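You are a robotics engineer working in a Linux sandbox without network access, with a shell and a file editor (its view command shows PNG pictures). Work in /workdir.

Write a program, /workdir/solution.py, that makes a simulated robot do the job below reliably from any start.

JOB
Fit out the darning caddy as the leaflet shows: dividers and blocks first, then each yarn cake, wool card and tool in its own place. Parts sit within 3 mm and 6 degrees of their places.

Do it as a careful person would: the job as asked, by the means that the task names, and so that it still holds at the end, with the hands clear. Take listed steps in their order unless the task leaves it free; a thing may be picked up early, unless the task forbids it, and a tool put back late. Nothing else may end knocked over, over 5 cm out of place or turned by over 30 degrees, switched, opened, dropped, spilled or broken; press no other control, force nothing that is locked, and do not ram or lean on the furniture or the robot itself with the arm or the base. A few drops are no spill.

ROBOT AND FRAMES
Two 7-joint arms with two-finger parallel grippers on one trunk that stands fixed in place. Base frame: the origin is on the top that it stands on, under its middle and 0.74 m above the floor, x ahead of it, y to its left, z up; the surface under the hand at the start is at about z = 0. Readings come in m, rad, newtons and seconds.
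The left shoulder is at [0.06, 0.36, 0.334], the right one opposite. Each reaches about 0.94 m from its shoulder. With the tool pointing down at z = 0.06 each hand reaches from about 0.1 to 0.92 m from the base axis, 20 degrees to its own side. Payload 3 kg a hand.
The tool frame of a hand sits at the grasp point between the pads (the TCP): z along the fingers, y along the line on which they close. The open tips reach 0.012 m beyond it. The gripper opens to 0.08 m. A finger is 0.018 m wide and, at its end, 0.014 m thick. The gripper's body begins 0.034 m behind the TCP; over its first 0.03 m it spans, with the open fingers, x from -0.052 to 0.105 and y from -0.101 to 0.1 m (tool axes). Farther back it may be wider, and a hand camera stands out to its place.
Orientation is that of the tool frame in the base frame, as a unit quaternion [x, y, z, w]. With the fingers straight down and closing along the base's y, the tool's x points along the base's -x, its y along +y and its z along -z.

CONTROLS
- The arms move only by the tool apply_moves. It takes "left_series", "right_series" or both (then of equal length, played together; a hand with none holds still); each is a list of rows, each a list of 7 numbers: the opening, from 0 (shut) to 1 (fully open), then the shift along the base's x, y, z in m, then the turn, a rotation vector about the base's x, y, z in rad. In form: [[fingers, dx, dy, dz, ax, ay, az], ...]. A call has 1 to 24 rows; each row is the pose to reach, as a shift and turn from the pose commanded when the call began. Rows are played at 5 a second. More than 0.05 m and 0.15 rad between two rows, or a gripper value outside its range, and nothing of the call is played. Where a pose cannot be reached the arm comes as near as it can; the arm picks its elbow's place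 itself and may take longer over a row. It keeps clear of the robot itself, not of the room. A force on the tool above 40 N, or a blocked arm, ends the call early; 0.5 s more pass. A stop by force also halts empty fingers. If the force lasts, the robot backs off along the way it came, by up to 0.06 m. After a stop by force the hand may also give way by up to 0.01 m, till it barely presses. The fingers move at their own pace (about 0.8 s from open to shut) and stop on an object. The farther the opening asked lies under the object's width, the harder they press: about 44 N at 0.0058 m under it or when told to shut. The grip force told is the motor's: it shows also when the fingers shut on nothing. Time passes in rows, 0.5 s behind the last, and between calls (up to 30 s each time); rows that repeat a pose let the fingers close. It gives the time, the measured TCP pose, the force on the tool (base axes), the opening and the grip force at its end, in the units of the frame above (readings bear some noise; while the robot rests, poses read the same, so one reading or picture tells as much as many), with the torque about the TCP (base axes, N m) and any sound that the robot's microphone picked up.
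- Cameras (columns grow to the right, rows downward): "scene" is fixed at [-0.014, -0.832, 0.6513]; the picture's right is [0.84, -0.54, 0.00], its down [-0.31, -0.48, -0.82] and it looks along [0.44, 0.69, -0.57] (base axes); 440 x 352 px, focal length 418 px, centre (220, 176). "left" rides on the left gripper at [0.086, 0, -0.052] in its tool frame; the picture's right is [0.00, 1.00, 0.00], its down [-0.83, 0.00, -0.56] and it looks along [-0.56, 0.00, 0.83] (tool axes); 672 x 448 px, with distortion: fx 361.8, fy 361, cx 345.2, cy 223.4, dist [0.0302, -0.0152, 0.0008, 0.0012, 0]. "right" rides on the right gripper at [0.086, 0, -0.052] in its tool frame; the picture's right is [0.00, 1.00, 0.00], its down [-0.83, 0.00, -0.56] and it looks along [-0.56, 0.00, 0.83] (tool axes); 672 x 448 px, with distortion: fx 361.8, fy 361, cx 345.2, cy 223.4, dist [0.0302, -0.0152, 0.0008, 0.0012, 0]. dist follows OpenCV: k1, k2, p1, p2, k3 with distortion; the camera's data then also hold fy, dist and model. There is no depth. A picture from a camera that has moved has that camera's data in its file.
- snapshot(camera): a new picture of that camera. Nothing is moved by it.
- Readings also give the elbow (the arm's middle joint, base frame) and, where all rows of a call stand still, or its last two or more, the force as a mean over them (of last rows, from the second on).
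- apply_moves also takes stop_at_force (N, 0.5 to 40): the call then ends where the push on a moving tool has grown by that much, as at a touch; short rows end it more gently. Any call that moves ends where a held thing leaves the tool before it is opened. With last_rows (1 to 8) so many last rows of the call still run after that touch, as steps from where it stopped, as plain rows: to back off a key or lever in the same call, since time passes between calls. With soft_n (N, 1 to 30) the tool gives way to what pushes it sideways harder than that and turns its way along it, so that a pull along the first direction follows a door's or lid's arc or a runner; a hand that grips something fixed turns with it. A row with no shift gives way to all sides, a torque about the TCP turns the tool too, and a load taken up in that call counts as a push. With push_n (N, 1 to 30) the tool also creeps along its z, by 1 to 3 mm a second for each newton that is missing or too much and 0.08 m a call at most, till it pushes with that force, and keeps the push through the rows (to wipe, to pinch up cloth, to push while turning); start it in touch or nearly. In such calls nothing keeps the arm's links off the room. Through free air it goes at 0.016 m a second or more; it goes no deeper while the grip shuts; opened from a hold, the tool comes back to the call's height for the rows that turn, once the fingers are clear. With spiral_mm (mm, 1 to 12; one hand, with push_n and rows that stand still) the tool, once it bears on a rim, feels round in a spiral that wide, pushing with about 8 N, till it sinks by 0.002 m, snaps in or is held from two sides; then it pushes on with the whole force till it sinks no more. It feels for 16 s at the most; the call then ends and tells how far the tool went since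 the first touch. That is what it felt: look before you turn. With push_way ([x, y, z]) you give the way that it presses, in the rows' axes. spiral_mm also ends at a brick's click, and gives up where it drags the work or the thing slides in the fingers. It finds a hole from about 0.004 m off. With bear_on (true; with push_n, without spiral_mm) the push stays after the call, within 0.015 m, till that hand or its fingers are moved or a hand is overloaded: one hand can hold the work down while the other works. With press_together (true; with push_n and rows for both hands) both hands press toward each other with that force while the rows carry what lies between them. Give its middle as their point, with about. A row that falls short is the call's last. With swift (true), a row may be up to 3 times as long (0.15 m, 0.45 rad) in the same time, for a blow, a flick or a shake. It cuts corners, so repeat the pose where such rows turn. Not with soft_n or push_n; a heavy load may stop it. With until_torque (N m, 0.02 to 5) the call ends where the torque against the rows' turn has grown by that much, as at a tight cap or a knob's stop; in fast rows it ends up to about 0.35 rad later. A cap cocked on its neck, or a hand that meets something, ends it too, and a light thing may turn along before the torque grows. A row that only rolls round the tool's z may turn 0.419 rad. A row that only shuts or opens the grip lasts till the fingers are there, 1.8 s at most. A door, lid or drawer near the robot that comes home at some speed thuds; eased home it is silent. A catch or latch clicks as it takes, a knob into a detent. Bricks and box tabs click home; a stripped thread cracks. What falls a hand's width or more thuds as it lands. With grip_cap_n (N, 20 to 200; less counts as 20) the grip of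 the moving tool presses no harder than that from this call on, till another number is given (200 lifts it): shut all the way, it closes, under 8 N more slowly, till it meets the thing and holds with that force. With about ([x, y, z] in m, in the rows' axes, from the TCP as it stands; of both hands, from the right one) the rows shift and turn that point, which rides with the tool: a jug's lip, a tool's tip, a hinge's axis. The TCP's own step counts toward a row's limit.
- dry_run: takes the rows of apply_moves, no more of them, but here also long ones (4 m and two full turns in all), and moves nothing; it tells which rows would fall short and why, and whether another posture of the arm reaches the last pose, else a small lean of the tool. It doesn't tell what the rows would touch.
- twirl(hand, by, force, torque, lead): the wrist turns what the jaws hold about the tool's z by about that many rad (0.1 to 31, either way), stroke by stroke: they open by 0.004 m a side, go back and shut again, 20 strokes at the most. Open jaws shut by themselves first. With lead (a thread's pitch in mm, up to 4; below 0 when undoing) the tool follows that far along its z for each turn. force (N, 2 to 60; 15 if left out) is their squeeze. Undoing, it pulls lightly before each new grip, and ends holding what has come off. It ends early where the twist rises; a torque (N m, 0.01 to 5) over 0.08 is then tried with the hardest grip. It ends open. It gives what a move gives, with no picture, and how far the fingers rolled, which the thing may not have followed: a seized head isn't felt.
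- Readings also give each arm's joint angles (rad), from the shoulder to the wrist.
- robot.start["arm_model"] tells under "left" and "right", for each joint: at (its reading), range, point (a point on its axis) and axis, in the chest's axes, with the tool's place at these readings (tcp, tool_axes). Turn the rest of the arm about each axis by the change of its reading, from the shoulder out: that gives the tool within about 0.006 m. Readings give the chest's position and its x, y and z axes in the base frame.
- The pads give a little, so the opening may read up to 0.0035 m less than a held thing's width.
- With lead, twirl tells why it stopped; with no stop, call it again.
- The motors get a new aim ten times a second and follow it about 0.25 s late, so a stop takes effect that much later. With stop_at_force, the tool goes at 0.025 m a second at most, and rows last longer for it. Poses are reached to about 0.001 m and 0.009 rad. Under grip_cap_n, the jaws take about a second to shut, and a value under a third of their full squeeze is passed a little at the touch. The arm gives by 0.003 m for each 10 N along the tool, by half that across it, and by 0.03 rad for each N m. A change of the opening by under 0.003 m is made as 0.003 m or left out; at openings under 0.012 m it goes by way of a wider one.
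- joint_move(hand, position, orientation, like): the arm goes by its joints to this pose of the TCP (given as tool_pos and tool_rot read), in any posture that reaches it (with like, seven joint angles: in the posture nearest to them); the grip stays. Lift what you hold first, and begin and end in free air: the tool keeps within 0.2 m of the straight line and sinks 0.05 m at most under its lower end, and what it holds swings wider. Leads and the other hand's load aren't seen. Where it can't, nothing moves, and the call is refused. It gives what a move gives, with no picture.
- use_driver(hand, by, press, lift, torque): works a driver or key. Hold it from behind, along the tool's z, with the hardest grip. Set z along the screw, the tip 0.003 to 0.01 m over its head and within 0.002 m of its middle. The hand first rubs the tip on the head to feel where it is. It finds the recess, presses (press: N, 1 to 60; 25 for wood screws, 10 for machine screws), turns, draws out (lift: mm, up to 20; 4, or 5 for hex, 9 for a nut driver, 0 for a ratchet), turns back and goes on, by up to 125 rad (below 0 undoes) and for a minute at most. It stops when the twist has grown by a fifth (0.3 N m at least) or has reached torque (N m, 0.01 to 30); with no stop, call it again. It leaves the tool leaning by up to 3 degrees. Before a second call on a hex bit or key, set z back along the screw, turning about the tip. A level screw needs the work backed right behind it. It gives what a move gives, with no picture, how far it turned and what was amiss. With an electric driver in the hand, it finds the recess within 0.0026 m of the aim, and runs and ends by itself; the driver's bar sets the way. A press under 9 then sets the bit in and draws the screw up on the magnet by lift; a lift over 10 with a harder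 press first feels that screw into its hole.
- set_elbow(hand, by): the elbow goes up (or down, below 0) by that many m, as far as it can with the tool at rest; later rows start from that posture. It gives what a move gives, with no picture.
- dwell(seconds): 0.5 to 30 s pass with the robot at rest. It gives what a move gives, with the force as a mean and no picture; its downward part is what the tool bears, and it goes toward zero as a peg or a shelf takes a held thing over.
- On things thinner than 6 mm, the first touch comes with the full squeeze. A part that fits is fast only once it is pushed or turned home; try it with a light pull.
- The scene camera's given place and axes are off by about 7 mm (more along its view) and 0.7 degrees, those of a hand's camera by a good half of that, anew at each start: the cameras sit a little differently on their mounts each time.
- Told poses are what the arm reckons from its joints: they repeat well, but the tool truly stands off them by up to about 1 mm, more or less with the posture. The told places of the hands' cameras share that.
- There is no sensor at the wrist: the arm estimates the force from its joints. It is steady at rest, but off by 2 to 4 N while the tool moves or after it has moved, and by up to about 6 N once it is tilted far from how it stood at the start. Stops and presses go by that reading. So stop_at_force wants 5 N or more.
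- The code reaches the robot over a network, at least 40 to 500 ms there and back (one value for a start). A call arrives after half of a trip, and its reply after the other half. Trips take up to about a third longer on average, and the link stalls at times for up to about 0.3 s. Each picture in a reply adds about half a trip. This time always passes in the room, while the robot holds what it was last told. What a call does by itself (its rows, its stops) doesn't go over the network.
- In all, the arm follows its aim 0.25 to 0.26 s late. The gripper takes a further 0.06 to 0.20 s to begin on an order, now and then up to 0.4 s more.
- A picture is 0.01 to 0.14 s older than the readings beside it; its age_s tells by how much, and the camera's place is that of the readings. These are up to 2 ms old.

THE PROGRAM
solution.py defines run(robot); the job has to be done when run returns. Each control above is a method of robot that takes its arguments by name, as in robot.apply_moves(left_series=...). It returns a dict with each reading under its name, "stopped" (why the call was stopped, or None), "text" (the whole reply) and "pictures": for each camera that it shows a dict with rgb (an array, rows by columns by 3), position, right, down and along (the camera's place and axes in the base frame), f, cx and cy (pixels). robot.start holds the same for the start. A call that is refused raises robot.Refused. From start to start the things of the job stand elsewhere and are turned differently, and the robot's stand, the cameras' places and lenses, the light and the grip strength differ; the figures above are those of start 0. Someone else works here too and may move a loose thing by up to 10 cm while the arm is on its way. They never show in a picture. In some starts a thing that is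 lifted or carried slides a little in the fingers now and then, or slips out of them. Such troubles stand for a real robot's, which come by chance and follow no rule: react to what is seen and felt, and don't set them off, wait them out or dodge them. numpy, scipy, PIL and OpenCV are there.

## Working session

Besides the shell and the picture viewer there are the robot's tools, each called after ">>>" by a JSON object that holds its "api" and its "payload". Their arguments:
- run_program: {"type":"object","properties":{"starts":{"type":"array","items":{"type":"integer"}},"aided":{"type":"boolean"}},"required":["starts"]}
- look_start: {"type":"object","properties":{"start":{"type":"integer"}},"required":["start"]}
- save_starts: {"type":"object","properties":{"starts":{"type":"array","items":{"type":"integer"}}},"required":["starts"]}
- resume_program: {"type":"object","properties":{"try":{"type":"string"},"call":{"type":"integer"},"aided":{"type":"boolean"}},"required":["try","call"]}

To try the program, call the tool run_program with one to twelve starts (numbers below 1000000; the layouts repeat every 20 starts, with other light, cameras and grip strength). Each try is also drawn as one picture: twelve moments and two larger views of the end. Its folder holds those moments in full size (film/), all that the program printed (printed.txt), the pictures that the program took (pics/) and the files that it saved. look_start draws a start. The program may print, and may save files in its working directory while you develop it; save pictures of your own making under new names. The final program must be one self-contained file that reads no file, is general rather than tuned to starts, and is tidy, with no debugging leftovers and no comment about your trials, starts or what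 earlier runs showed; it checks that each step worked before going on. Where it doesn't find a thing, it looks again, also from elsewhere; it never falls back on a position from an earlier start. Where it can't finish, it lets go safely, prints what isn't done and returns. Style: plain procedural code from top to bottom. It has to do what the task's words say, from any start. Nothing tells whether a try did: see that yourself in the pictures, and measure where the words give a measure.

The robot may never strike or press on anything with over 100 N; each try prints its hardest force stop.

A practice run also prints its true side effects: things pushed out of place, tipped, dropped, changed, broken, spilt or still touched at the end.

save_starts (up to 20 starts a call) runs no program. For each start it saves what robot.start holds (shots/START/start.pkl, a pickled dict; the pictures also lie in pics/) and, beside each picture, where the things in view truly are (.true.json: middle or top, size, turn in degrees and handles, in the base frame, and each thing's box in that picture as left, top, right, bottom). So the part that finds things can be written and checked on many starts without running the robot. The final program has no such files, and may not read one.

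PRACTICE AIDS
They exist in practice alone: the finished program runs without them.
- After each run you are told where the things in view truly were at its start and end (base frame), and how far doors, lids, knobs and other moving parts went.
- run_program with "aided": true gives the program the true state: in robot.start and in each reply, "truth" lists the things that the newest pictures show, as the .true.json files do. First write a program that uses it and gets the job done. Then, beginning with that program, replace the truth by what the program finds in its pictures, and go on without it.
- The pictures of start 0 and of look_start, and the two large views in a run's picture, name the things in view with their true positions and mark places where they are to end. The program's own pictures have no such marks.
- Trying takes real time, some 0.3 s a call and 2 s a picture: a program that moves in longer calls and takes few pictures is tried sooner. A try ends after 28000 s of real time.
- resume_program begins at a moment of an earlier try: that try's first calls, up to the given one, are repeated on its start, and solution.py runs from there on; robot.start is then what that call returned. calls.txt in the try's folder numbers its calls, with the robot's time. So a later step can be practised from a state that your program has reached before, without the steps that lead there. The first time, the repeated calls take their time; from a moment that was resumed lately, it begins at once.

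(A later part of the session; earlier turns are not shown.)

>>> {"api": "run_program", "payload": {"starts": [100,103,105,106,108,111,112,118]}}

```text
start 100: the program ran to its end; ended at 1186 s after 682 calls; force stops 0; side effects: none; picture: runs/027_start100/film.png
truly, at the start (base frame, m): long divider middle [0.378, 0.21, 0.039], turned -90.0 degrees; short divider middle [0.34, 0.21, 0.038], turned -90.0 degrees; short divider middle [0.302, 0.21, 0.038], turned -90.0 degrees; yarn cake middle [0.524, 0.213, 0.033], turned 123.0 degrees; yarn cake middle [0.533, 0.333, 0.033], turned 70.0 degrees; yarn cake middle [0.509, 0.042, 0.033], turned -94.0 degrees; slotted block middle [0.5, -0.03, 0.031], turned -90.0 degrees; drilled block middle [0.505, -0.155, 0.031], turned -134.0 degrees; small darning mushroom middle [0.372, -0.526, 0.051], turned 39.0 degrees; darning wool card middle [0.474, -0.401, 0.044], turned -90.0 degrees; darning wool card middle [0.474, -0.269, 0.044], turned -90.0 degrees; darning wool card middle [0.474, -0.335, 0.044], turned -90.0 degrees; short loom pick middle [0.345, -0.386, 0.058], turned -90.0 degrees; short crochet hook middle [0.345, -0.254, 0.058], turned -90.0 degrees; latch hook middle [0.345, -0.342, 0.058], turned -90.0 degrees; needle case middle [0.345, -0.298, 0.05], turned -90.0 degrees
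truly, at the end (base frame, m): long divider middle [0.355, -0.08, 0.043], turned -90.0 degrees; short divider middle [0.355, -0.11, 0.042], turned 0.0 degrees; short divider middle [0.355, -0.05, 0.042], turned 180.0 degrees; yarn cake middle [0.387, -0.021, 0.041], turned 41.0 degrees; yarn cake middle [0.387, -0.08, 0.041], turned -50.0 degrees; yarn cake middle [0.387, -0.14, 0.041], turned -42.0 degrees; slotted block middle [0.323, -0.02, 0.039], turned -89.0 degrees; drilled block middle [0.323, -0.14, 0.039], turned -91.0 degrees; small darning mushroom middle [0.323, -0.08, 0.059], turned -156.0 degrees; darning wool card middle [0.303, -0.021, 0.072], turned -89.0 degrees; darning wool card middle [0.325, -0.02, 0.072], turned -89.0 degrees; darning wool card middle [0.343, -0.018, 0.072], turned -89.0 degrees; short loom pick middle [0.338, -0.153, 0.08], turned -90.0 degrees; short crochet hook middle [0.31, -0.126, 0.08], turned -90.0 degrees; latch hook middle [0.31, -0.152, 0.08], turned -90.0 degrees; needle case middle [0.337, -0.127, 0.072], turned -90.0 degrees
All parts are in their places.

start 103: the program ran to its end; ended at 1689 s after 887 calls; force stops 0; side effects: none; picture: runs/027_start103/film.png
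truly, at the start (base frame, m): long divider middle [0.378, 0.36, 0.039], turned -90.0 degrees; short divider middle [0.34, 0.36, 0.038], turned -90.0 degrees; short divider middle [0.302, 0.36, 0.038], turned -90.0 degrees; yarn cake middle [0.555, 0.321, 0.033], turned 92.0 degrees; yarn cake middle [0.551, 0.444, 0.033], turned 167.0 degrees; yarn cake middle [0.473, 0.22, 0.033], turned 91.0 degrees; slotted block middle [0.511, 0.102, 0.031], turned 164.0 degrees; drilled block middle [0.489, 0.012, 0.031], turned 21.0 degrees; small darning mushroom middle [0.642, -0.204, 0.017], turned 68.0 degrees; darning wool card middle [0.474, -0.251, 0.044], turned -90.0 degrees; darning wool card middle [0.474, -0.119, 0.044], turned -90.0 degrees; darning wool card middle [0.474, -0.185, 0.044], turned -90.0 degrees; short loom pick middle [0.345, -0.236, 0.058], turned -90.0 degrees; short crochet hook middle [0.345, -0.104, 0.058], turned -90.0 degrees; latch hook middle [0.345, -0.192, 0.058], turned -90.0 degrees; needle case middle [0.345, -0.148, 0.05], turned -90.0 degrees
truly, at the end (base frame, m): long divider middle [0.355, 0.07, 0.043], turned -90.0 degrees; short divider middle [0.355, 0.04, 0.042], turned -180.0 degrees; short divider middle [0.356, 0.101, 0.042], turned 180.0 degrees; yarn cake middle [0.386, 0.13, 0.041], turned -6.0 degrees; yarn cake middle [0.387, 0.07, 0.041], turned -170.0 degrees; yarn cake middle [0.386, 0.011, 0.041], turned 120.0 degrees; slotted block middle [0.323, 0.131, 0.039], turned -90.0 degrees; drilled block middle [0.324, 0.01, 0.039], turned -90.0 degrees; small darning mushroom middle [0.323, 0.07, 0.059], turned -94.0 degrees; darning wool card middle [0.303, 0.131, 0.072], turned -90.0 degrees; darning wool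 card middle [0.322, 0.131, 0.072], turned -90.0 degrees; darning wool card middle [0.343, 0.132, 0.072], turned -90.0 degrees; short loom pick middle [0.338, -0.003, 0.08], turned -91.0 degrees; short crochet hook middle [0.31, 0.022, 0.08], turned -90.0 degrees; latch hook middle [0.31, -0.004, 0.08], turned -91.0 degrees; needle case middle [0.338, 0.022, 0.072], turned -90.0 degrees
Trouble with the left short divider: the left short divider slipped out of the fingers.
Trouble with the loom pick: the loom pick is not to be seen in the fingers.
All parts are in their places.

start 105: the program ran to its end; ended at 1524 s after 734 calls; force stops 0; side effects: none; picture: runs/027_start105/film.png
truly, at the start (base frame, m): long divider middle [0.328, 0.26, 0.039], turned -90.0 degrees; short divider middle [0.29, 0.26, 0.038], turned -90.0 degrees; short divider middle [0.252, 0.26, 0.038], turned -90.0 degrees; yarn cake middle [0.501, 0.347, 0.033], turned 156.0 degrees; yarn cake middle [0.401, 0.398, 0.033], turned -17.0 degrees; yarn cake middle [0.423, 0.054, 0.033], turned 108.0 degrees; slotted block middle [0.455, -0.04, 0.031], turned 86.0 degrees; drilled block middle [0.472, -0.135, 0.031], turned 0.0 degrees; small darning mushroom middle [0.336, -0.506, 0.044], turned 40.0 degrees; darning wool card middle [0.423, -0.351, 0.044], turned -90.0 degrees; darning wool card middle [0.423, -0.219, 0.044], turned -90.0 degrees; darning wool card middle [0.423, -0.285, 0.044], turned -90.0 degrees; short loom pick middle [0.295, -0.336, 0.058], turned -90.0 degrees; short crochet hook middle [0.295, -0.204, 0.058], turned -90.0 degrees; latch hook middle [0.295, -0.292, 0.058], turned -90.0 degrees; needle case middle [0.295, -0.248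, 0.05], turned -90.0 degrees
truly, at the end (base frame, m): long divider middle [0.305, -0.031, 0.043], turned -90.0 degrees; short divider middle [0.305, -0.001, 0.042], turned -180.0 degrees; short divider middle [0.306, -0.061, 0.042], turned 0.0 degrees; yarn cake middle [0.337, 0.029, 0.041], turned 58.0 degrees; yarn cake middle [0.337, -0.029, 0.041], turned -144.0 degrees; yarn cake middle [0.337, -0.09, 0.041], turned -163.0 degrees; slotted block middle [0.273, 0.03, 0.039], turned 90.0 degrees; drilled block middle [0.274, -0.09, 0.039], turned -90.0 degrees; small darning mushroom middle [0.273, -0.029, 0.059], turned -159.0 degrees; darning wool card middle [0.252, 0.03, 0.072], turned -90.0 degrees; darning wool card middle [0.273, 0.03, 0.072], turned -91.0 degrees; darning wool card middle [0.293, 0.03, 0.072], turned -90.0 degrees; short loom pick middle [0.288, -0.104, 0.08], turned -90.0 degrees; short crochet hook middle [0.26, -0.078, 0.08], turned -90.0 degrees; latch hook middle [0.26, -0.104, 0.08], turned -90.0 degrees; needle case middle [0.288, -0.077, 0.072], turned -90.0 degrees
All parts are in their places.

start 106: the program ran to its end; ended at 1094 s after 472 calls; force stops 2, the hardest at 40 N; side effects: dc box is still touched; picture: runs/027_start106/film.png
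truly, at the start (base frame, m): long divider middle [0.328, 0.26, 0.039], turned -90.0 degrees; short divider middle [0.29, 0.26, 0.038], turned -90.0 degrees; short divider middle [0.252, 0.26, 0.038], turned -90.0 degrees; yarn cake middle [0.511, 0.341, 0.033], turned -88.0 degrees; yarn cake middle [0.502, 0.262, 0.033], turned 103.0 degrees; yarn cake middle [0.37, 0.119, 0.033], turned 118.0 degrees; slotted block middle [0.454, 0.074, 0.031], turned 146.0 degrees; drilled block middle [0.45, -0.08, 0.031], turned -90.0 degrees; small darning mushroom middle [0.297, -0.543, 0.042], turned -27.0 degrees; darning wool card middle [0.424, -0.351, 0.044], turned -90.0 degrees; darning wool card middle [0.424, -0.219, 0.044], turned -90.0 degrees; darning wool card middle [0.424, -0.285, 0.044], turned -90.0 degrees; short loom pick middle [0.295, -0.336, 0.058], turned -90.0 degrees; short crochet hook middle [0.295, -0.204, 0.058], turned -90.0 degrees; latch hook middle [0.295, -0.292, 0.058], turned -90.0 degrees; needle case middle [0.295, -0.248, 0.05], turned -90.0 degrees
truly, at the end (base frame, m): long divider middle [0.306, -0.033, 0.043], turned -89.0 degrees; short divider middle [0.306, -0.003, 0.042], turned -179.0 degrees; short divider middle [0.307, -0.063, 0.042], turned 1.0 degrees; yarn cake middle [0.511, 0.341, 0.033], turned -88.0 degrees; yarn cake middle [0.502, 0.262, 0.033], turned 103.0 degrees; yarn cake middle [0.37, 0.119, 0.033], turned 118.0 degrees; slotted block middle [0.273, 0.027, 0.039], turned 91.0 degrees; drilled block middle [0.45, -0.08, 0.031], turned -90.0 degrees; small darning mushroom middle [0.297, -0.543, 0.042], turned -27.0 degrees; darning wool card middle [0.424, -0.351, 0.044], turned -90.0 degrees; darning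 wool card middle [0.424, -0.219, 0.044], turned -90.0 degrees; darning wool card middle [0.424, -0.285, 0.044], turned -90.0 degrees; short loom pick middle [0.295, -0.336, 0.058], turned -90.0 degrees; short crochet hook middle [0.295, -0.204, 0.058], turned -90.0 degrees; latch hook middle [0.295, -0.292, 0.058], turned -90.0 degrees; needle case middle [0.295, -0.248, 0.05], turned -90.0 degrees
Trouble with the slotted block: the left hand was stopped: stopped in row 1 (left hand): the force on the tool passed its limit at 40 N (the readings are from after the stop); the commanded pose is now the measured one.
Trouble with the slotted block: the left hand was stopped: stopped in row 1 (left hand): the force on the tool passed its limit at 40 N (the readings are from after the stop); the commanded pose is now the measured one.
Trouble with the slotted block: the fingers did not close on the slotted block.
ble with the {name}: {error}.")
    ~~~~~^^^^^^^^^^^^^^^^^^^^^^^^^^^^^^^^^^^^^^
  File "solution.py", line 2034, in print
    if _T[key] >= _T.get("limit", 4): raise KeyError("too many troubles")
                                      ^^^^^^^^^^^^^^^^^^^^^^^^^^^^^^^^^^^
KeyError: 'too many troubles'

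start 108: the program ran to its end; ended at 1388 s after 740 calls; force stops 0; side effects: none; picture: runs/027_start108/film.png
truly, at the start (base frame, m): long divider middle [0.378, 0.36, 0.039], turned -90.0 degrees; short divider middle [0.34, 0.36, 0.038], turned -90.0 degrees; short divider middle [0.302, 0.36, 0.038], turned -90.0 degrees; yarn cake middle [0.463, 0.403, 0.033], turned 159.0 degrees; yarn cake middle [0.557, 0.353, 0.033], turned 14.0 degrees; yarn cake middle [0.506, 0.273, 0.033], turned -155.0 degrees; slotted block middle [0.527, 0.136, 0.031], turned -8.0 degrees; drilled block middle [0.508, 0.027, 0.031], turned -143.0 degrees; small darning mushroom middle [0.453, -0.452, 0.017], turned -47.0 degrees; darning wool card middle [0.473, -0.251, 0.044], turned -90.0 degrees; darning wool card middle [0.473, -0.119, 0.044], turned -90.0 degrees; darning wool card middle [0.473, -0.185, 0.044], turned -90.0 degrees; short loom pick middle [0.345, -0.236, 0.058], turned -90.0 degrees; short crochet hook middle [0.345, -0.104, 0.058], turned -90.0 degrees; latch hook middle [0.345, -0.192, 0.058], turned -90.0 degrees; needle case middle [0.345, -0.148, 0.05], turned -90.0 degrees
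truly, at the end (base frame, m): long divider middle [0.355, 0.07, 0.043], turned -90.0 degrees; short divider middle [0.355, 0.04, 0.042], turned 180.0 degrees; short divider middle [0.355, 0.1, 0.042], turned -180.0 degrees; yarn cake middle [0.386, 0.13, 0.041], turned 54.0 degrees; yarn cake middle [0.386, 0.071, 0.041], turned 51.0 degrees; yarn cake middle [0.388, 0.01, 0.041], turned -132.0 degrees; slotted block middle [0.324, 0.13, 0.039], turned -90.0 degrees; drilled block middle [0.322, 0.01, 0.039], turned -90.0 degrees; small darning mushroom middle [0.324, 0.07, 0.059], turned -176.0 degrees; darning wool card middle [0.307, 0.131, 0.072], turned -90.0 degrees; darning wool card middle [0.326, 0.13, 0.072], turned -90.0 degrees; darning wool card middle [0.345, 0.131, 0.072], turned -90.0 degrees; short loom pick middle [0.336, -0.003, 0.08], turned -94.0 degrees; short crochet hook middle [0.308, 0.023, 0.08], turned -90.0 degrees; latch hook middle [0.308, -0.004, 0.08], turned -65.0 degrees; needle case middle [0.337, 0.022, 0.072], turned -90.0 degrees
All parts are in their places.

start 111: the program ran to its end; ended at 1399 s after 691 calls; force stops 0; side effects: none; picture: runs/027_start111/film.png
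truly, at the start (base frame, m): long divider middle [0.378, 0.36, 0.039], turned -90.0 degrees; short divider middle [0.34, 0.36, 0.038], turned -90.0 degrees; short divider middle [0.302, 0.36, 0.038], turned -90.0 degrees; yarn cake middle [0.481, 0.489, 0.033], turned -56.0 degrees; yarn cake middle [0.561, 0.387, 0.033], turned 32.0 degrees; yarn cake middle [0.533, 0.232, 0.033], turned 30.0 degrees; slotted block middle [0.526, 0.146, 0.031], turned 35.0 degrees; drilled block middle [0.527, 0.037, 0.031], turned 74.0 degrees; small darning mushroom middle [0.46, -0.37, 0.051], turned 85.0 degrees; darning wool card middle [0.473, -0.251, 0.044], turned -90.0 degrees; darning wool card middle [0.473, -0.119, 0.044], turned -90.0 degrees; darning wool card middle [0.473, -0.185, 0.044], turned -90.0 degrees; short loom pick middle [0.345, -0.236, 0.058], turned -90.0 degrees; short crochet hook middle [0.345, -0.104, 0.058], turned -90.0 degrees; latch hook middle [0.345, -0.192, 0.058], turned -90.0 degrees; needle case middle [0.345, -0.148, 0.05], turned -90.0 degrees
truly, at the end (base frame, m): long divider middle [0.355, 0.07, 0.043], turned -90.0 degrees; short divider middle [0.355, 0.04, 0.042], turned -180.0 degrees; short divider middle [0.355, 0.1, 0.042], turned -180.0 degrees; yarn cake middle [0.386, 0.13, 0.041], turned -153.0 degrees; yarn cake middle [0.387, 0.07, 0.041], turned 62.0 degrees; yarn cake middle [0.387, 0.01, 0.041], turned 53.0 degrees; slotted block middle [0.323, 0.13, 0.039], turned 90.0 degrees; drilled block middle [0.322, 0.011, 0.039], turned -90.0 degrees; small darning mushroom middle [0.323, 0.071, 0.059], turned -141.0 degrees; darning wool card middle [0.305, 0.13, 0.072], turned -90.0 degrees; darning wool card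 middle [0.324, 0.129, 0.072], turned -90.0 degrees; darning wool card middle [0.343, 0.13, 0.072], turned -90.0 degrees; short loom pick middle [0.336, -0.002, 0.08], turned -90.0 degrees; short crochet hook middle [0.308, 0.025, 0.08], turned -90.0 degrees; latch hook middle [0.308, -0.002, 0.08], turned -90.0 degrees; needle case middle [0.336, 0.024, 0.072], turned -90.0 degrees
All parts are in their places.

start 112: the program ran to its end; ended at 1615 s after 805 calls; force stops 0; side effects: none; picture: runs/027_start112/film.png
truly, at the start (base frame, m): long divider middle [0.378, 0.31, 0.039], turned -90.0 degrees; short divider middle [0.34, 0.31, 0.038], turned -90.0 degrees; short divider middle [0.302, 0.31, 0.038], turned -90.0 degrees; yarn cake middle [0.581, 0.337, 0.029], turned 58.0 degrees; yarn cake middle [0.497, 0.42, 0.033], turned -80.0 degrees; yarn cake middle [0.49, 0.146, 0.033], turned -12.0 degrees; slotted block middle [0.5, 0.07, 0.031], turned -90.0 degrees; drilled block middle [0.484, -0.034, 0.031], turned 28.0 degrees; small darning mushroom middle [0.444, -0.406, 0.051], turned -109.0 degrees; darning wool card middle [0.473, -0.301, 0.044], turned -90.0 degrees; darning wool card middle [0.473, -0.169, 0.044], turned -90.0 degrees; darning wool card middle [0.473, -0.235, 0.044], turned -90.0 degrees; short loom pick middle [0.345, -0.286, 0.058], turned -90.0 degrees; short crochet hook middle [0.345, -0.154, 0.058], turned -90.0 degrees; latch hook middle [0.345, -0.242, 0.058], turned -90.0 degrees; needle case middle [0.345, -0.198, 0.05], turned -90.0 degrees
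truly, at the end (base frame, m): long divider middle [0.356, 0.02, 0.043], turned -90.0 degrees; short divider middle [0.355, -0.009, 0.042], turned 0.0 degrees; short divider middle [0.355, 0.05, 0.042], turned -180.0 degrees; yarn cake middle [0.387, 0.08, 0.041], turned -39.0 degrees; yarn cake middle [0.386, 0.02, 0.041], turned -51.0 degrees; yarn cake middle [0.387, -0.04, 0.041], turned 26.0 degrees; slotted block middle [0.323, 0.081, 0.039], turned -90.0 degrees; drilled block middle [0.324, -0.039, 0.039], turned -90.0 degrees; small darning mushroom middle [0.323, 0.021, 0.059], turned -146.0 degrees; darning wool card middle [0.305, 0.081, 0.072], turned -90.0 degrees; darning wool card middle [0.324, 0.081, 0.072], turned -90.0 degrees; darning wool card middle [0.34, 0.081, 0.072], turned -90.0 degrees; short loom pick middle [0.338, -0.052, 0.08], turned -90.0 degrees; short crochet hook middle [0.31, -0.026, 0.08], turned -88.0 degrees; latch hook middle [0.311, -0.052, 0.08], turned -91.0 degrees; needle case middle [0.339, -0.026, 0.072], turned -90.0 degrees
Trouble with the blue card: the blue card is not where it was.
All parts are in their places.

start 118: the program ran to its end; ended at 1304 s after 698 calls; force stops 0; side effects: none; picture: runs/027_start118/film.png
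truly, at the start (base frame, m): long divider middle [0.378, 0.21, 0.039], turned -90.0 degrees; short divider middle [0.34, 0.21, 0.038], turned -90.0 degrees; short divider middle [0.302, 0.21, 0.038], turned -90.0 degrees; yarn cake middle [0.521, 0.243, 0.033], turned 129.0 degrees; yarn cake middle [0.454, 0.36, 0.033], turned -91.0 degrees; yarn cake middle [0.5, 0.112, 0.033], turned -173.0 degrees; slotted block middle [0.535, 0.011, 0.031], turned 180.0 degrees; drilled block middle [0.504, -0.16, 0.031], turned -178.0 degrees; small darning mushroom middle [0.442, -0.523, 0.051], turned -135.0 degrees; darning wool card middle [0.473, -0.401, 0.044], turned -90.0 degrees; darning wool card middle [0.473, -0.269, 0.044], turned -90.0 degrees; darning wool card middle [0.473, -0.335, 0.044], turned -90.0 degrees; short loom pick middle [0.345, -0.386, 0.058], turned -90.0 degrees; short crochet hook middle [0.345, -0.254, 0.058], turned -90.0 degrees; latch hook middle [0.345, -0.342, 0.058], turned -90.0 degrees; needle case middle [0.345, -0.298, 0.05], turned -90.0 degrees
truly, at the end (base frame, m): long divider middle [0.355, -0.08, 0.043], turned -90.0 degrees; short divider middle [0.355, -0.11, 0.042], turned 180.0 degrees; short divider middle [0.355, -0.05, 0.042], turned -180.0 degrees; yarn cake middle [0.387, -0.081, 0.041], turned 163.0 degrees; yarn cake middle [0.386, -0.14, 0.041], turned -120.0 degrees; slotted block middle [0.322, -0.02, 0.039], turned -90.0 degrees; drilled block middle [0.322, -0.139, 0.039], turned -90.0 degrees; small darning mushroom middle [0.323, -0.08, 0.059], turned 16.0 degrees; darning wool card middle [0.305, -0.02, 0.072], turned -90.0 degrees; darning wool card middle [0.324, -0.02, 0.072], turned -90.0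 degrees; darning wool card middle [0.341, -0.02, 0.072], turned -90.0 degrees; short loom pick middle [0.336, -0.153, 0.08], turned -90.0 degrees; short crochet hook middle [0.308, -0.126, 0.08], turned -89.0 degrees; latch hook middle [0.308, -0.152, 0.08], turned -90.0 degrees; needle case middle [0.336, -0.127, 0.072], turned -90.0 degrees
All parts are in their places.
```

```bash
cd /workdir && python3 tr.py 027_start100 027_start103 027_start105 027_start106 027_start108 027_start111 027_start112 027_start118 | cut -c1-700; grep -n "PART slotted" -A45 runs/027_start106/trace.txt | cut -c1-260
```

```text
== 027_start100
92 left short divider | R c2.0 52/3.1 34/0.9 33/0.8 33/0.6 33/0.1 26/0.3 0/0.4
292 red cake | 292 478s NOTE both [[1.2, 0.4, -0.2], [1.5, -0.4, -1.3]] R c1.1 47/3.0 28/0.5 19/1.8 -1/0.4
331 yellow cake | 331 567s NOTE both [[1.4, 0.2, -0.9], [0.7, 0.0, -0.1]] L c1.0 47/1.9 28/0.6 22/0.8 -1/0.8
406 green card | 406 711s NOTE both [[1.4, -0.5, -0.9], [1.0, -0.1, -0.2]] R c0.1 44/1.0 23/0.6 23/0.4 17/0.9 0/1.5
451 pink card | 451 778s NOTE both [[1.3, 0.2, -0.9], [0.9, 0.0, -0.0]] R c3.8 d12 44/0.3 24/0.3 17/1.7 -3/1.3
492 blue card | 492 842s NOTE both [[1.4, 0.2, -1.0], [1.0, -0.0, -0.0]] R c3.9 d12 44/1.2 23/0.5 17/0.8 -2/2.5
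534 latch hook | 534 908s NOTE both [[1.5, 0.1, -1.1], [1.1, -0.1, -0.2]] R c1.7 p20 46/1.3 29/0.2 23/0.5 2/0.4
640 needle case | L c2.4 46/2.7 29/0.4 23/0.6 -0/0.3 678 1168s NOTE both [[1.7, 0.4, -0.6], [1.9, -0.6, -1.6]] 
   !682 All parts are in their places.
   682 1186s END cpu 291 MB 282
== 027_start103
103 left short divider | L c3.0 p30 
   [115 stopped in row 5 (left hand): the held thing left the tool; the commanded pose is now the measured one]
   
   !115 the left short divider slipped out of the fingers.
   <left short divider True [300.2 360.1 13.4 yaw -90.2 tilt 2.5] 0.84> <left short divider True [301.6 359.7 9.0 yaw -90.2 tilt 0.1] 0.83> 155 314s NOTE confirm left short divider True [302.0, 360.0, 34.0] tilt 0  155 314s NOTE again left short divider True [302.0, 360.0, 34.0] tilt 0  155 314s NOTE both [[0.3, -0.5, 0.2], [-1.2, 0.2, 1.9]] L c3.0 p30 G[0.9,-2.3,4.4][3.4,-0.1,0.2]s0.80 56/2.7 33/0.6 33/0.6 33/0.1 27/0.2 0/0.9
393 yellow cake | L c0.9 49/1.0 25/1.4 28/0.9 29/0.9 28/0.4 22/0.3 -0/1.9 L c1.8 49/1.4 29/0.1 19/0.7 -0/0.4
471 mushroom | L c4.0 p135 tilt103.5 REGRASP <mushroom True [487.6 268.0 34.4 yaw 75.8 tilt 100.8] 0.82> 504 962s NOTE confirm mushroom True [488.0, 309.0, 27.0] tilt 101  L c2.3 p80 tilt100.8 REGRASP G[47.5,-0.9,18.8][0.1,-36.7,0.3]s0.36 
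   [520 the left wrist leant on something, up to 40 N | stopped in row 4 (left hand): the arm was blocked (hand on something outside); the commanded pose is now]
   
   [521 the left wrist leant on something, up to 19 N]
   
   [522 the left wrist leant on something, up to 19 N]
   <mushroom True [519.0 438.8 9.1 yaw -0.6 tilt 0.1] 0.58> 537 1044s NOTE confirm mushroom True [519.0, 439.0, 51.0] tilt 0  L c0.2 46/1.5 25/0.5 20/0.4 1/0.7
572 green card | R c0.6 45/3.3 22/2.4 23/0.2 18/0.8 W 16/2.7 -0/1.7
722 crochet hook | 722 1343s NOTE both [[1.8, 0.0, -0.8], [1.4, -0.6, -1.0]] R c0.4 47/2.8 29/2.6 29/0.6 29/0.3 23/0.6 0/0.8
768 loom pick | 768 1433s NOTE both [[1.8, -0.9, -1.4], [1.2, 0.1, -0.2]] R c1.4 p10 48/1.8 29/3.4(s0.17) 30/0.6(s0.09) 
   !800 the loom pick is not to be seen in the fingers.
   816 1536s NOTE again loom pick True [338.0, -641.0, 338.0] tilt 8  47/3.6 29/0.2 23/0.7 0/0.2
844 needle case | 844 1586s NOTE both [[2.3, -1.1, -1.5], [1.0, 0.1, -0.1]] R c1.2 46/1.0 29/0.1 23/0.2 -1/0.5 883 1673s NOTE both [[2.2, -1.1, -1.6], [1.2, 0.1, -0.2]] 
   !887 All parts are in their places.
   887 1689s END cpu 439 MB 287
== 027_start105
   reply dry_run right hand would fall short: row 21, 22, 23, 24 (row 21: the arm would meet the robot's body; short by 0.001 m and 2.478 rad; another po
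71 long divider | R c1.7 53/0.5 33/0.6 33/0.7 33/0.7 33/0.3 27/0.3 0/0.6
355 yellow cake | 355 734s NOTE both [[1.5, -0.2, -1.0], [0.5, 0.0, 0.2]] L c0.9 48/1.8 28/0.5 23/0.4 -0/0.7
393 mushroom | R c0.2 tilt21.5 42/1.6 24/0.9 24/0.5 18/0.7 1/0.6
434 green card | 434 908s NOTE both [[1.3, -0.5, -0.9], [0.8, -0.1, 0.2]] R c0.3 44/1.7 22/0.5 18/0.8 -2/2.7
475 pink card | 475 986s NOTE both [[1.4, -0.1, -1.0], [0.7, 0.0, 0.4]] R c4.0 d12 43/1.9 23/0.8 23/1.4 23/0.4 18/0.4 0/0.4
562 latch hook | 562 1138s NOTE both [[1.7, 0.5, -1.1], [0.7, -0.1, 0.4]] L c1.6 47/1.1 29/0.2 23/0.3 2/1.0
639 loom pick | R c2.3 p30 50/1.3 29/1.0 29/0.2 23/1.0(s0.23) 1/0.5
680 needle case | L c2.0 46/1.7 29/0.8 28/0.5 29/0.7 29/0.6 23/0.4 -1/0.5 730 1505s NOTE both [[1.2, 0.1, -0.1], [0.9, -0.1, -0.6]] 
   !734 All parts are in their places.
   734 1523s END cpu 296 MB 290
== 027_start106
191 slotted block | L c0.9 72/1.9 52/0.2 46/0.2 
   [225 stopped in row 1 (left hand): the force on the tool passed its limit at 40 N (the readings are from after the stop); the commanded pose is now the measu]
   
   !226 the force on the tool passed its limit at 40 N (the readings are from after the stop); the commanded pose is now the measured one.
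   <slotted block True [541.7 -148.2 2.1 yaw 0.6 tilt 11.3] 0.54> <slotted block True [247.0 28.7 56.0 yaw 165.5 tilt 93.2] 0.72> <slotted block True [271.7 31.3 14.6 yaw -0.1 tilt 0.7] 0.71> <slotted block True [272.0 31.2 14.9 yaw -179.8 tilt 0.5] 0.92> 291 596s NOTE confirm slotted block True [272.0, 31.0, 37.0] tilt 0  291 596s NOTE again slotted block True [272.0, 31.0, 37.0] tilt 0  L c1.5 72/0.9 53/0.6 47/0.6 
   [322 stopped in row 1 (left hand): the force on the tool passed its limit at 40 N (the readings are from after the stop); the commanded pose is now the measu]
   
   !323 the force on the tool passed its limit at 40 N (the readings are from after the stop); the commanded pose is now the measured one.
   <slotted block True [542.1 -115.5 7.2 yaw -2.4 tilt 7.3] 0.54> <slotted block True [246.6 28.7 56.0 yaw -176.4 tilt 93.3] 0.70> <slotted block False  > <slotted block True [271.7 31.6 14.6 yaw -179.2 tilt 0.3] 0.93> 388 846s NOTE confirm slotted block True [272.0, 32.0, 37.0] tilt 0  388 846s NOTE again slotted block True [272.0, 32.0, 37.0] tilt 0  L c1.8 
   !396 the fingers did not close on the slotted block.
   <slotted block True [542.1 -110.4 -0.0 yaw -15.4 tilt 0.0] 0.52> <slotted block True [269.5 28.4 9.0 yaw 1.2 tilt 0.1] 0.68> <slotted block False  > <slotted block True [271.3 28.2 14.4 yaw 1.3 tilt 0.2] 0.93> 462 1060s NOTE confirm slotted block True [271.0, 28.0, 36.0] tilt 0  462 1060s NOTE again slotted block True [271.0, 28.0, 36.0] tilt 0  R c1.8 
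   !472 the fingers met something on their way to the slotted block.
   472 1094s END cpu 464 MB 284
== 027_start108
   find basket True [366.0 683.7 -0.0 yaw 0.1 tilt 0.0] 0.32 v 0 6
70 long divider | L c2.2 p10 G[0.6,0.5,-15.1][0.4,-0.1,0.2]s0.83 38/0.5 33/1.3 33/0.4 27/0.2 -0/0.4
370 mushroom | R c2.7 p80 tilt101.3 REGRASP G[33.8,-0.9,10.9][-0.2,-25.1,-0.4]s0.49 
   [388 the right forearm leant on something, up to 42 N | stopped in row 11 (right hand): the arm was blocked (forearm on something outside); the commanded pos]
   <mushroom True [529.6 31.8 9.1 yaw 0.4 tilt 0.1] 0.66> 407 774s NOTE confirm mushroom True [530.0, 32.0, 51.0] tilt 0  L c0.2 44/1.1 27/0.7 21/0.7 1/1.3
441 green card | 441 842s NOTE both [[0.2, -0.1, 0.7], [1.5, 0.3, -0.9]] R c0.6 42/2.4 23/0.1 17/0.3 0/1.9
515 blue card | 516 957s NOTE both [[0.6, 0.2, -0.0], [1.3, 0.3, -0.3]] R c5.9 p20 d14 44/0.9 23/0.6 17/0.3 -3/5.2
558 latch hook | 558 1028s NOTE both [[0.5, -0.1, -0.3], [1.5, 0.4, -0.3]] L c0.8 48/3.5 29/0.5 29/0.2 23/0.4 2/0.4
602 crochet hook | 602 1114s NOTE both [[0.4, 0.0, 0.6], [1.6, -0.9, -1.2]] R c0.4 47/4.1 30/0.6 29/0.5 29/0.5 30/0.8 23/0.3 1/0.6
652 loom pick | 652 1214s NOTE both [[0.5, -0.1, -0.1], [1.7, 0.1, -0.7]] R c1.4 p10 46/1.7 29/0.5 29/1.3 29/1.0 29/0.2 23/0.4 1/0.3
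703 needle case | R c1.3 47/1.0 29/0.1 23/0.2 -0/1.0 736 1370s NOTE both [[0.6, 0.5, 0.0], [1.5, 0.1, -0.5]] 
   !740 All parts are in their places.
   740 1388s END cpu 337 MB 289
== 027_start111
93 left short divider | L c3.0 p30 G[-0.2,-0.3,-4.7][-0.6,0.1,0.0]s0.78 47/1.2 33/0.2 26/0.3 0/0.6
202 drilled block | L c1.1 G[0.4,-0.4,-7.4][0.2,0.0,0.0]s0.86 63/0.5 51/0.1 45/0.4 0/0.8
451 blue card | 453 889s NOTE both [[-0.3, 0.4, 0.9], [1.0, 0.2, 0.1]] R c5.9 p20 d14 44/2.2 23/0.9 23/0.3 16/0.5 -0/1.4
499 latch hook | 499 976s NOTE both [[-0.4, -0.1, 0.6], [1.1, 0.4, 0.1]] L c0.8 48/2.5 29/0.6 29/0.4 23/0.5 2/0.3
543 crochet hook | 543 1070s NOTE both [[-0.6, 0.3, 1.5], [1.4, -0.6, -1.0]] R c0.4 48/1.0 29/1.2 29/1.8 29/0.5 29/0.2 23/1.6 1/0.8
594 loom pick | L c1.4 48/1.5 28/1.0 29/0.6 30/0.5 29/0.6 24/1.1 0/0.5
643 needle case | 643 1283s NOTE both [[1.1, 0.1, -0.1], [1.8, -0.4, -1.4]] R c1.3 47/1.3 29/0.9 29/0.4 23/0.5 -0/0.3 687 1383s NOTE both [[1.3, -0.3, -0.9], [1.0, 0.1, -0.0]] 
   !691 All parts are in their places.
   691 1399s END cpu 281 MB 283
== 027_start112
263 teal cake | 263 513s NOTE both [[1.4, -0.0, -1.0], [1.2, 0.1, -0.3]] L c0.9 50/0.8 29/0.6 20/0.7 -1/0.8
301 red cake | 301 595s NOTE both [[1.1, 0.2, -0.3], [1.4, -0.8, -1.1]] L c1.0 47/0.3 28/0.3 22/0.1 -1/0.4
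341 yellow cake | 341 688s NOTE both [[1.5, 0.4, -0.6], [1.2, -0.9, -1.1]] L c1.5 tilt15.8 50/1.6 29/0.3 22/0.5 -1/0.8
378 mushroom | 378 768s NOTE both [[2.3, -0.9, -1.7], [1.8, -0.7, -1.4]] R c0.3 43/1.4 25/1.3 24/0.5 18/0.6 2/0.7
423 green card | 423 856s NOTE both [[1.7, -1.2, -1.4], [1.7, 0.1, -0.7]] R c0.4 45/1.7 23/0.7 23/0.2 17/0.6 -1/4.9
468 pink card | 468 935s NOTE both [[2.0, -1.2, -1.5], [2.8, -1.0, -1.7]] R c4.2 d12 44/1.1 24/0.7 23/0.4 18/0.2 -3/2.0
513 blue card | 513 1016s NOTE both [[2.0, -1.2, -1.4], [2.8, -1.1, -1.6]] R c4.2 d12 STILL?0.03 
   !522 the blue card is not where it was.
   <blue card True [475.9 -302.3 12.9 yaw -90.6 tilt 3.8] 0.89> <blue card True [476.1 -301.4 13.0 yaw -90.8 tilt 3.8] 0.84> 561 1117s NOTE confirm blue card True [478.0, -301.0, 44.0] tilt 4  561 1117s NOTE again blue card True [478.0, -301.0, 44.0] tilt 4  561 1117s NOTE both [[0.4, -0.9, -1.0], [1.5, -1.2, -1.4]] R c4.2 d12 44/0.8 23/1.0 23/0.2 17/0.4 -2/4.5
605 latch hook | 605 1201s NOTE both [[2.0, -1.2, -1.4], [2.8, -1.0, -1.7]] R c1.2 p20 49/2.1 30/0.0 25/1.8 W 25/1.7 W 5/2.0 W 5/3.5 G[-3.0,-4.8,-0.2][-4.7,3.2,-0.1]s0.74 37/1.3 29/0.6 29/0.3 24/1.7 1/0.9
676 crochet hook | 676 1325s NOTE both [[0.4, -0.9, -1.0], [2.5, -0.7, -1.6]] R c0.5 p10 47/1.2 29/0.1 24/0.2 1/0.3
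712 loom pick | 712 1408s NOTE both [[2.3, -1.1, -1.5], [2.5, -0.8, -1.6]] R c1.5 p20 48/0.3 28/0.9 29/0.7 29/0.5 28/0.5 24/1.0 1/0.4
762 needle case | 762 1508s NOTE both [[1.9, -1.1, -1.4], [2.4, -0.7, -1.7]] R c1.6 47/0.3 29/0.3 23/0.2 -0/0.7 801 1598s NOTE both [[2.3, -1.1, -1.6], [2.4, -0.6, -1.6]] 
   !805 All parts are in their places.
   805 1615s END cpu 301 MB 289
== 027_start118
280 red cake | 280 496s NOTE both [[0.9, 0.4, -0.0], [1.6, -0.7, -1.4]] R c1.3 50/2.1 28/0.5 22/0.4 -1/0.8
396 green card | 396 738s NOTE both [[1.8, -0.5, -1.3], [1.5, -0.1, -0.7]] R c0.1 43/0.8 23/0.2 18/1.0 1/2.4
437 pink card | 437 806s NOTE both [[2.3, -0.6, -1.7], [1.5, 0.0, -0.6]] R c3.9 d12 43/1.1 24/0.1 16/0.8 -2/1.7
478 blue card | 478 871s NOTE both [[2.3, -0.5, -1.7], [1.8, -0.1, -0.9]] R c3.9 d12 45/2.0 23/0.4 17/0.8 -2/1.7
520 latch hook | 520 941s NOTE both [[2.2, -0.4, -1.6], [2.3, -0.4, -1.4]] R c1.7 p20 46/1.5 30/0.8 28/1.0 29/0.9 29/0.6 24/0.6 2/0.5
571 crochet hook | 571 1028s NOTE both [[1.4, -0.5, -0.6], [1.8, -0.3, -1.2]] R c1.5 p10 47/1.2 29/0.4 24/0.1 1/0.8
608 loom pick | 608 1108s NOTE both [[1.4, 0.3, -0.8], [1.8, -0.4, -1.2]] R c1.6 p20 48/1.1 29/0.8 30/0.6 29/0.1 24/1.3 1/0.6
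653 needle case | 653 1193s NOTE both [[1.6, -0.1, -1.0], [1.8, -0.3, -1.3]] L c2.4 47/2.5 29/0.4 22/0.2 -0/0.3 694 1285s NOTE both [[1.1, 0.3, -0.1], [1.9, -1.3, -1.4]] 
   !698 All parts are in their places.
   698 1304s END cpu 293 MB 283
75:[191 348s] PART slotted block
76-[195 358s] PLAN slotted block [453.2 74.9 7.8 yaw 56.4 tilt 0.2] left cost 0.9 open 80.0 rel 72.0 drop 0 final True grip [0.0, 0.0, 44.0] pitch 0 take [486.0, -36.0, 52.0, 47.0, 0.0, 0.0] leave [393.0, -57.0, 60.0, 12.0, -0.0, 0.0]
77-[199 365s]   still slotted block True [452.5 75.0 7.2 yaw 56.2 tilt 0.2] v54 s=0.90
78-[203 374s]   took op 58.2
79-[203 374s]   rim 49
80-[207 379s]   reply dry_run right hand would fall short: row 23, 24 (row 23: the arm would meet the other arm; short by 0.011 m and 1.257 rad; another posture of the arm reaches the last pose)
81-[211 389s]   watcher [366.0, -132.0, 247.0] [38.0, 0.0, -25.0]
82-[213 389s]   grasp v56 s=0.84 moved [-0.4, -0.8, -0.2] [-0.3, -0.0, -0.0]
83-[213 389s]   meas v56 s=0.84 dx=1.11 dy=[-1.94, -1.9] z=[71.6, 71.5] tilt=0.3 F=[0.1, -0.5, 0.0] lag=[0.0, -0.3, -0.2] op=58.2 cad=[303.8, -29.2, 6.2],0.14 gr=[0.4, 0.7, 44.5]
84-[218 395s]   meas v58 s=0.85 dx=0.17 dy=[-0.21, -0.2] z=[51.8, 51.9] tilt=0.1 F=[0.1, 0.7, -0.9] lag=[0.1, -0.7, -0.3] op=58.2 cad=[303.8, -29.5, 6.4],0.11 gr=[0.5, 1.1, 44.6]
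85-[222 400s]   meas v60 s=0.83 dx=0.18 dy=[-0.19, -0.17] z=[46.2, 46.3] tilt=0.1 F=[-0.1, 0.2, -1.3] lag=[0.2, -0.5, -0.0] op=58.2 cad=[304.1, -29.4, 6.6],0.09 gr=[0.3, 1.1, 44.4]
86-[224 407s]   sunk True 0 0.5 F [-0.5, -0.3, -0.4]
87-[225 408s]   reply apply_moves stopped in row 1 (left hand): the force on the tool passed its limit at 40 N (the readings are from after the stop); the commanded pose is now the measured one
88-[226 410s] PRINT Trouble with the slotted block: the left hand was stopped: stopped in row 1 (left hand): the force on the tool passed its limit at 40 N (the readings are from after the stop); the commanded pose is now the measured one.
89-[254 463s]   find slotted block True [541.7 -148.2 2.1 yaw 0.6 tilt 11.3] 0.54 v 62 8
90-[254 463s]   find slotted block True [247.0 28.7 56.0 yaw 165.5 tilt 93.2] 0.72 v 62 8
91-[276 537s]   find slotted block True [271.7 31.3 14.6 yaw -0.1 tilt 0.7] 0.71 v 62 14
92-[291 596s]   find slotted block True [272.0 31.2 14.9 yaw -179.8 tilt 0.5] 0.92 v 76 3
93-[291 596s] NOTE confirm slotted block True [272.0, 31.0, 37.0] tilt 0 
94-[291 596s] NOTE again slotted block True [272.0, 31.0, 37.0] tilt 0 
95-[293 596s] PLAN slotted block [272.0 31.2 14.9 yaw -179.8 tilt 0.5] left cost 1.5 open 80.0 rel 72.0 drop 0 final True grip [0.0, 0.0, 44.0] pitch 0 take [391.0, -57.0, 59.0, 12.0, 0.0, 0.0] leave [392.0, -57.0, 59.0, 12.0, -0.0, -0.0]
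96-[296 618s]   still slotted block True [272.2 30.8 14.9 yaw -179.9 tilt 0.4] v79 s=0.84
97-[300 627s]   took op 58.2
98-[300 627s]   rim 50
99-[304 630s]   reply dry_run right hand would fall short: row 23, 24 (row 23: the arm would meet the other arm; short by 0.011 m and 1.257 rad; another posture of the arm reaches the last pose)
100-[308 639s]   watcher [365.0, -131.0, 247.0] [38.0, -0.0, -25.0]
101-[310 639s]   grasp v81 s=0.86 moved [0.9, -0.2, -0.5] [0.1, -0.4, 0.1]
102-[310 639s]   meas v81 s=0.86 dx=0.95 dy=[-0.12, -0.39] z=[71.8, 72.0] tilt=0.3 F=[1.3, -0.2, -1.6] lag=[0.1, 0.6, 0.3] op=58.2 cad=[304.8, -28.7, 6.4],0.56 gr=[-0.6, 0.2, 44.6]
103-[315 646s]   meas v83 s=0.87 dx=0.61 dy=[-0.23, -0.01] z=[53.0, 52.9] tilt=0.2 F=[-0.3, 0.5, 0.1] lag=[0.0, 0.3, 0.1] op=58.2 cad=[304.8, -28.7, 6.4],0.54 gr=[-0.7, 0.1, 44.5]
104-[319 650s]   meas v85 s=0.85 dx=0.63 dy=[-0.21, 0.02] z=[47.1, 47.0] tilt=0.2 F=[1.4, 0.1, -0.5] lag=[0.0, 0.2, 0.5] op=58.2 cad=[305.0, -28.8, 6.4],0.50 gr=[-0.6, 0.1, 44.8]
105-[321 658s]   sunk True 0 0.3 F [0.5, -0.2, 2.3]
106-[322 659s]   reply apply_moves stopped in row 1 (left hand): the force on the tool passed its limit at 40 N (the readings are from after the stop); the commanded pose is now the measured one
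107-[323 660s] PRINT Trouble with the slotted block: the left hand was stopped: stopped in row 1 (left hand): the force on the tool passed its limit at 40 N (the readings are from after the stop); the commanded pose is now the measured one.
108-[351 713s]   find slotted block True [542.1 -115.5 7.2 yaw -2.4 tilt 7.3] 0.54 v 87 8
109-[351 713s]   find slotted block True [246.6 28.7 56.0 yaw -176.4 tilt 93.3] 0.70 v 87 8
110-[373 787s]   find slotted block False   v 87 14
111-[388 846s]   find slotted block True [271.7 31.6 14.6 yaw -179.2 tilt 0.3] 0.93 v 101 3
112-[388 846s] NOTE confirm slotted block True [272.0, 32.0, 37.0] tilt 0 
113-[388 846s] NOTE again slotted block True [272.0, 32.0, 37.0] tilt 0 
114-[390 846s] PLAN slotted block [271.7 31.6 14.6 yaw -179.2 tilt 0.3] left cost 1.8 open 78.0 rel 68.0 drop 0 final True grip [0.0, 0.0, 44.0] pitch 0 take [391.0, -57.0, 59.0, -77.0, 0.0, 0.0] leave [392.0, -57.0, 58.0, -77.0, 0.0, -0.0]
115-[393 865s]   still slotted block True [271.5 31.5 14.7 yaw -179.0 tilt 0.3] v104 s=0.82
116-[396 874s] PRINT Trouble with the slotted block: the fingers did not close on the slotted block.
117-[425 928s]   find slotted block True [542.1 -110.4 -0.0 yaw -15.4 tilt 0.0] 0.52 v 105 8
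118-[425 928s]   find slotted block True [269.5 28.4 9.0 yaw 1.2 tilt 0.1] 0.68 v 105 8
119-[447 1001s]   find slotted block False   v 105 14
120-[462 1060s]   find slotted block True [271.3 28.2 14.4 yaw 1.3 tilt 0.2] 0.93 v 119 3
```

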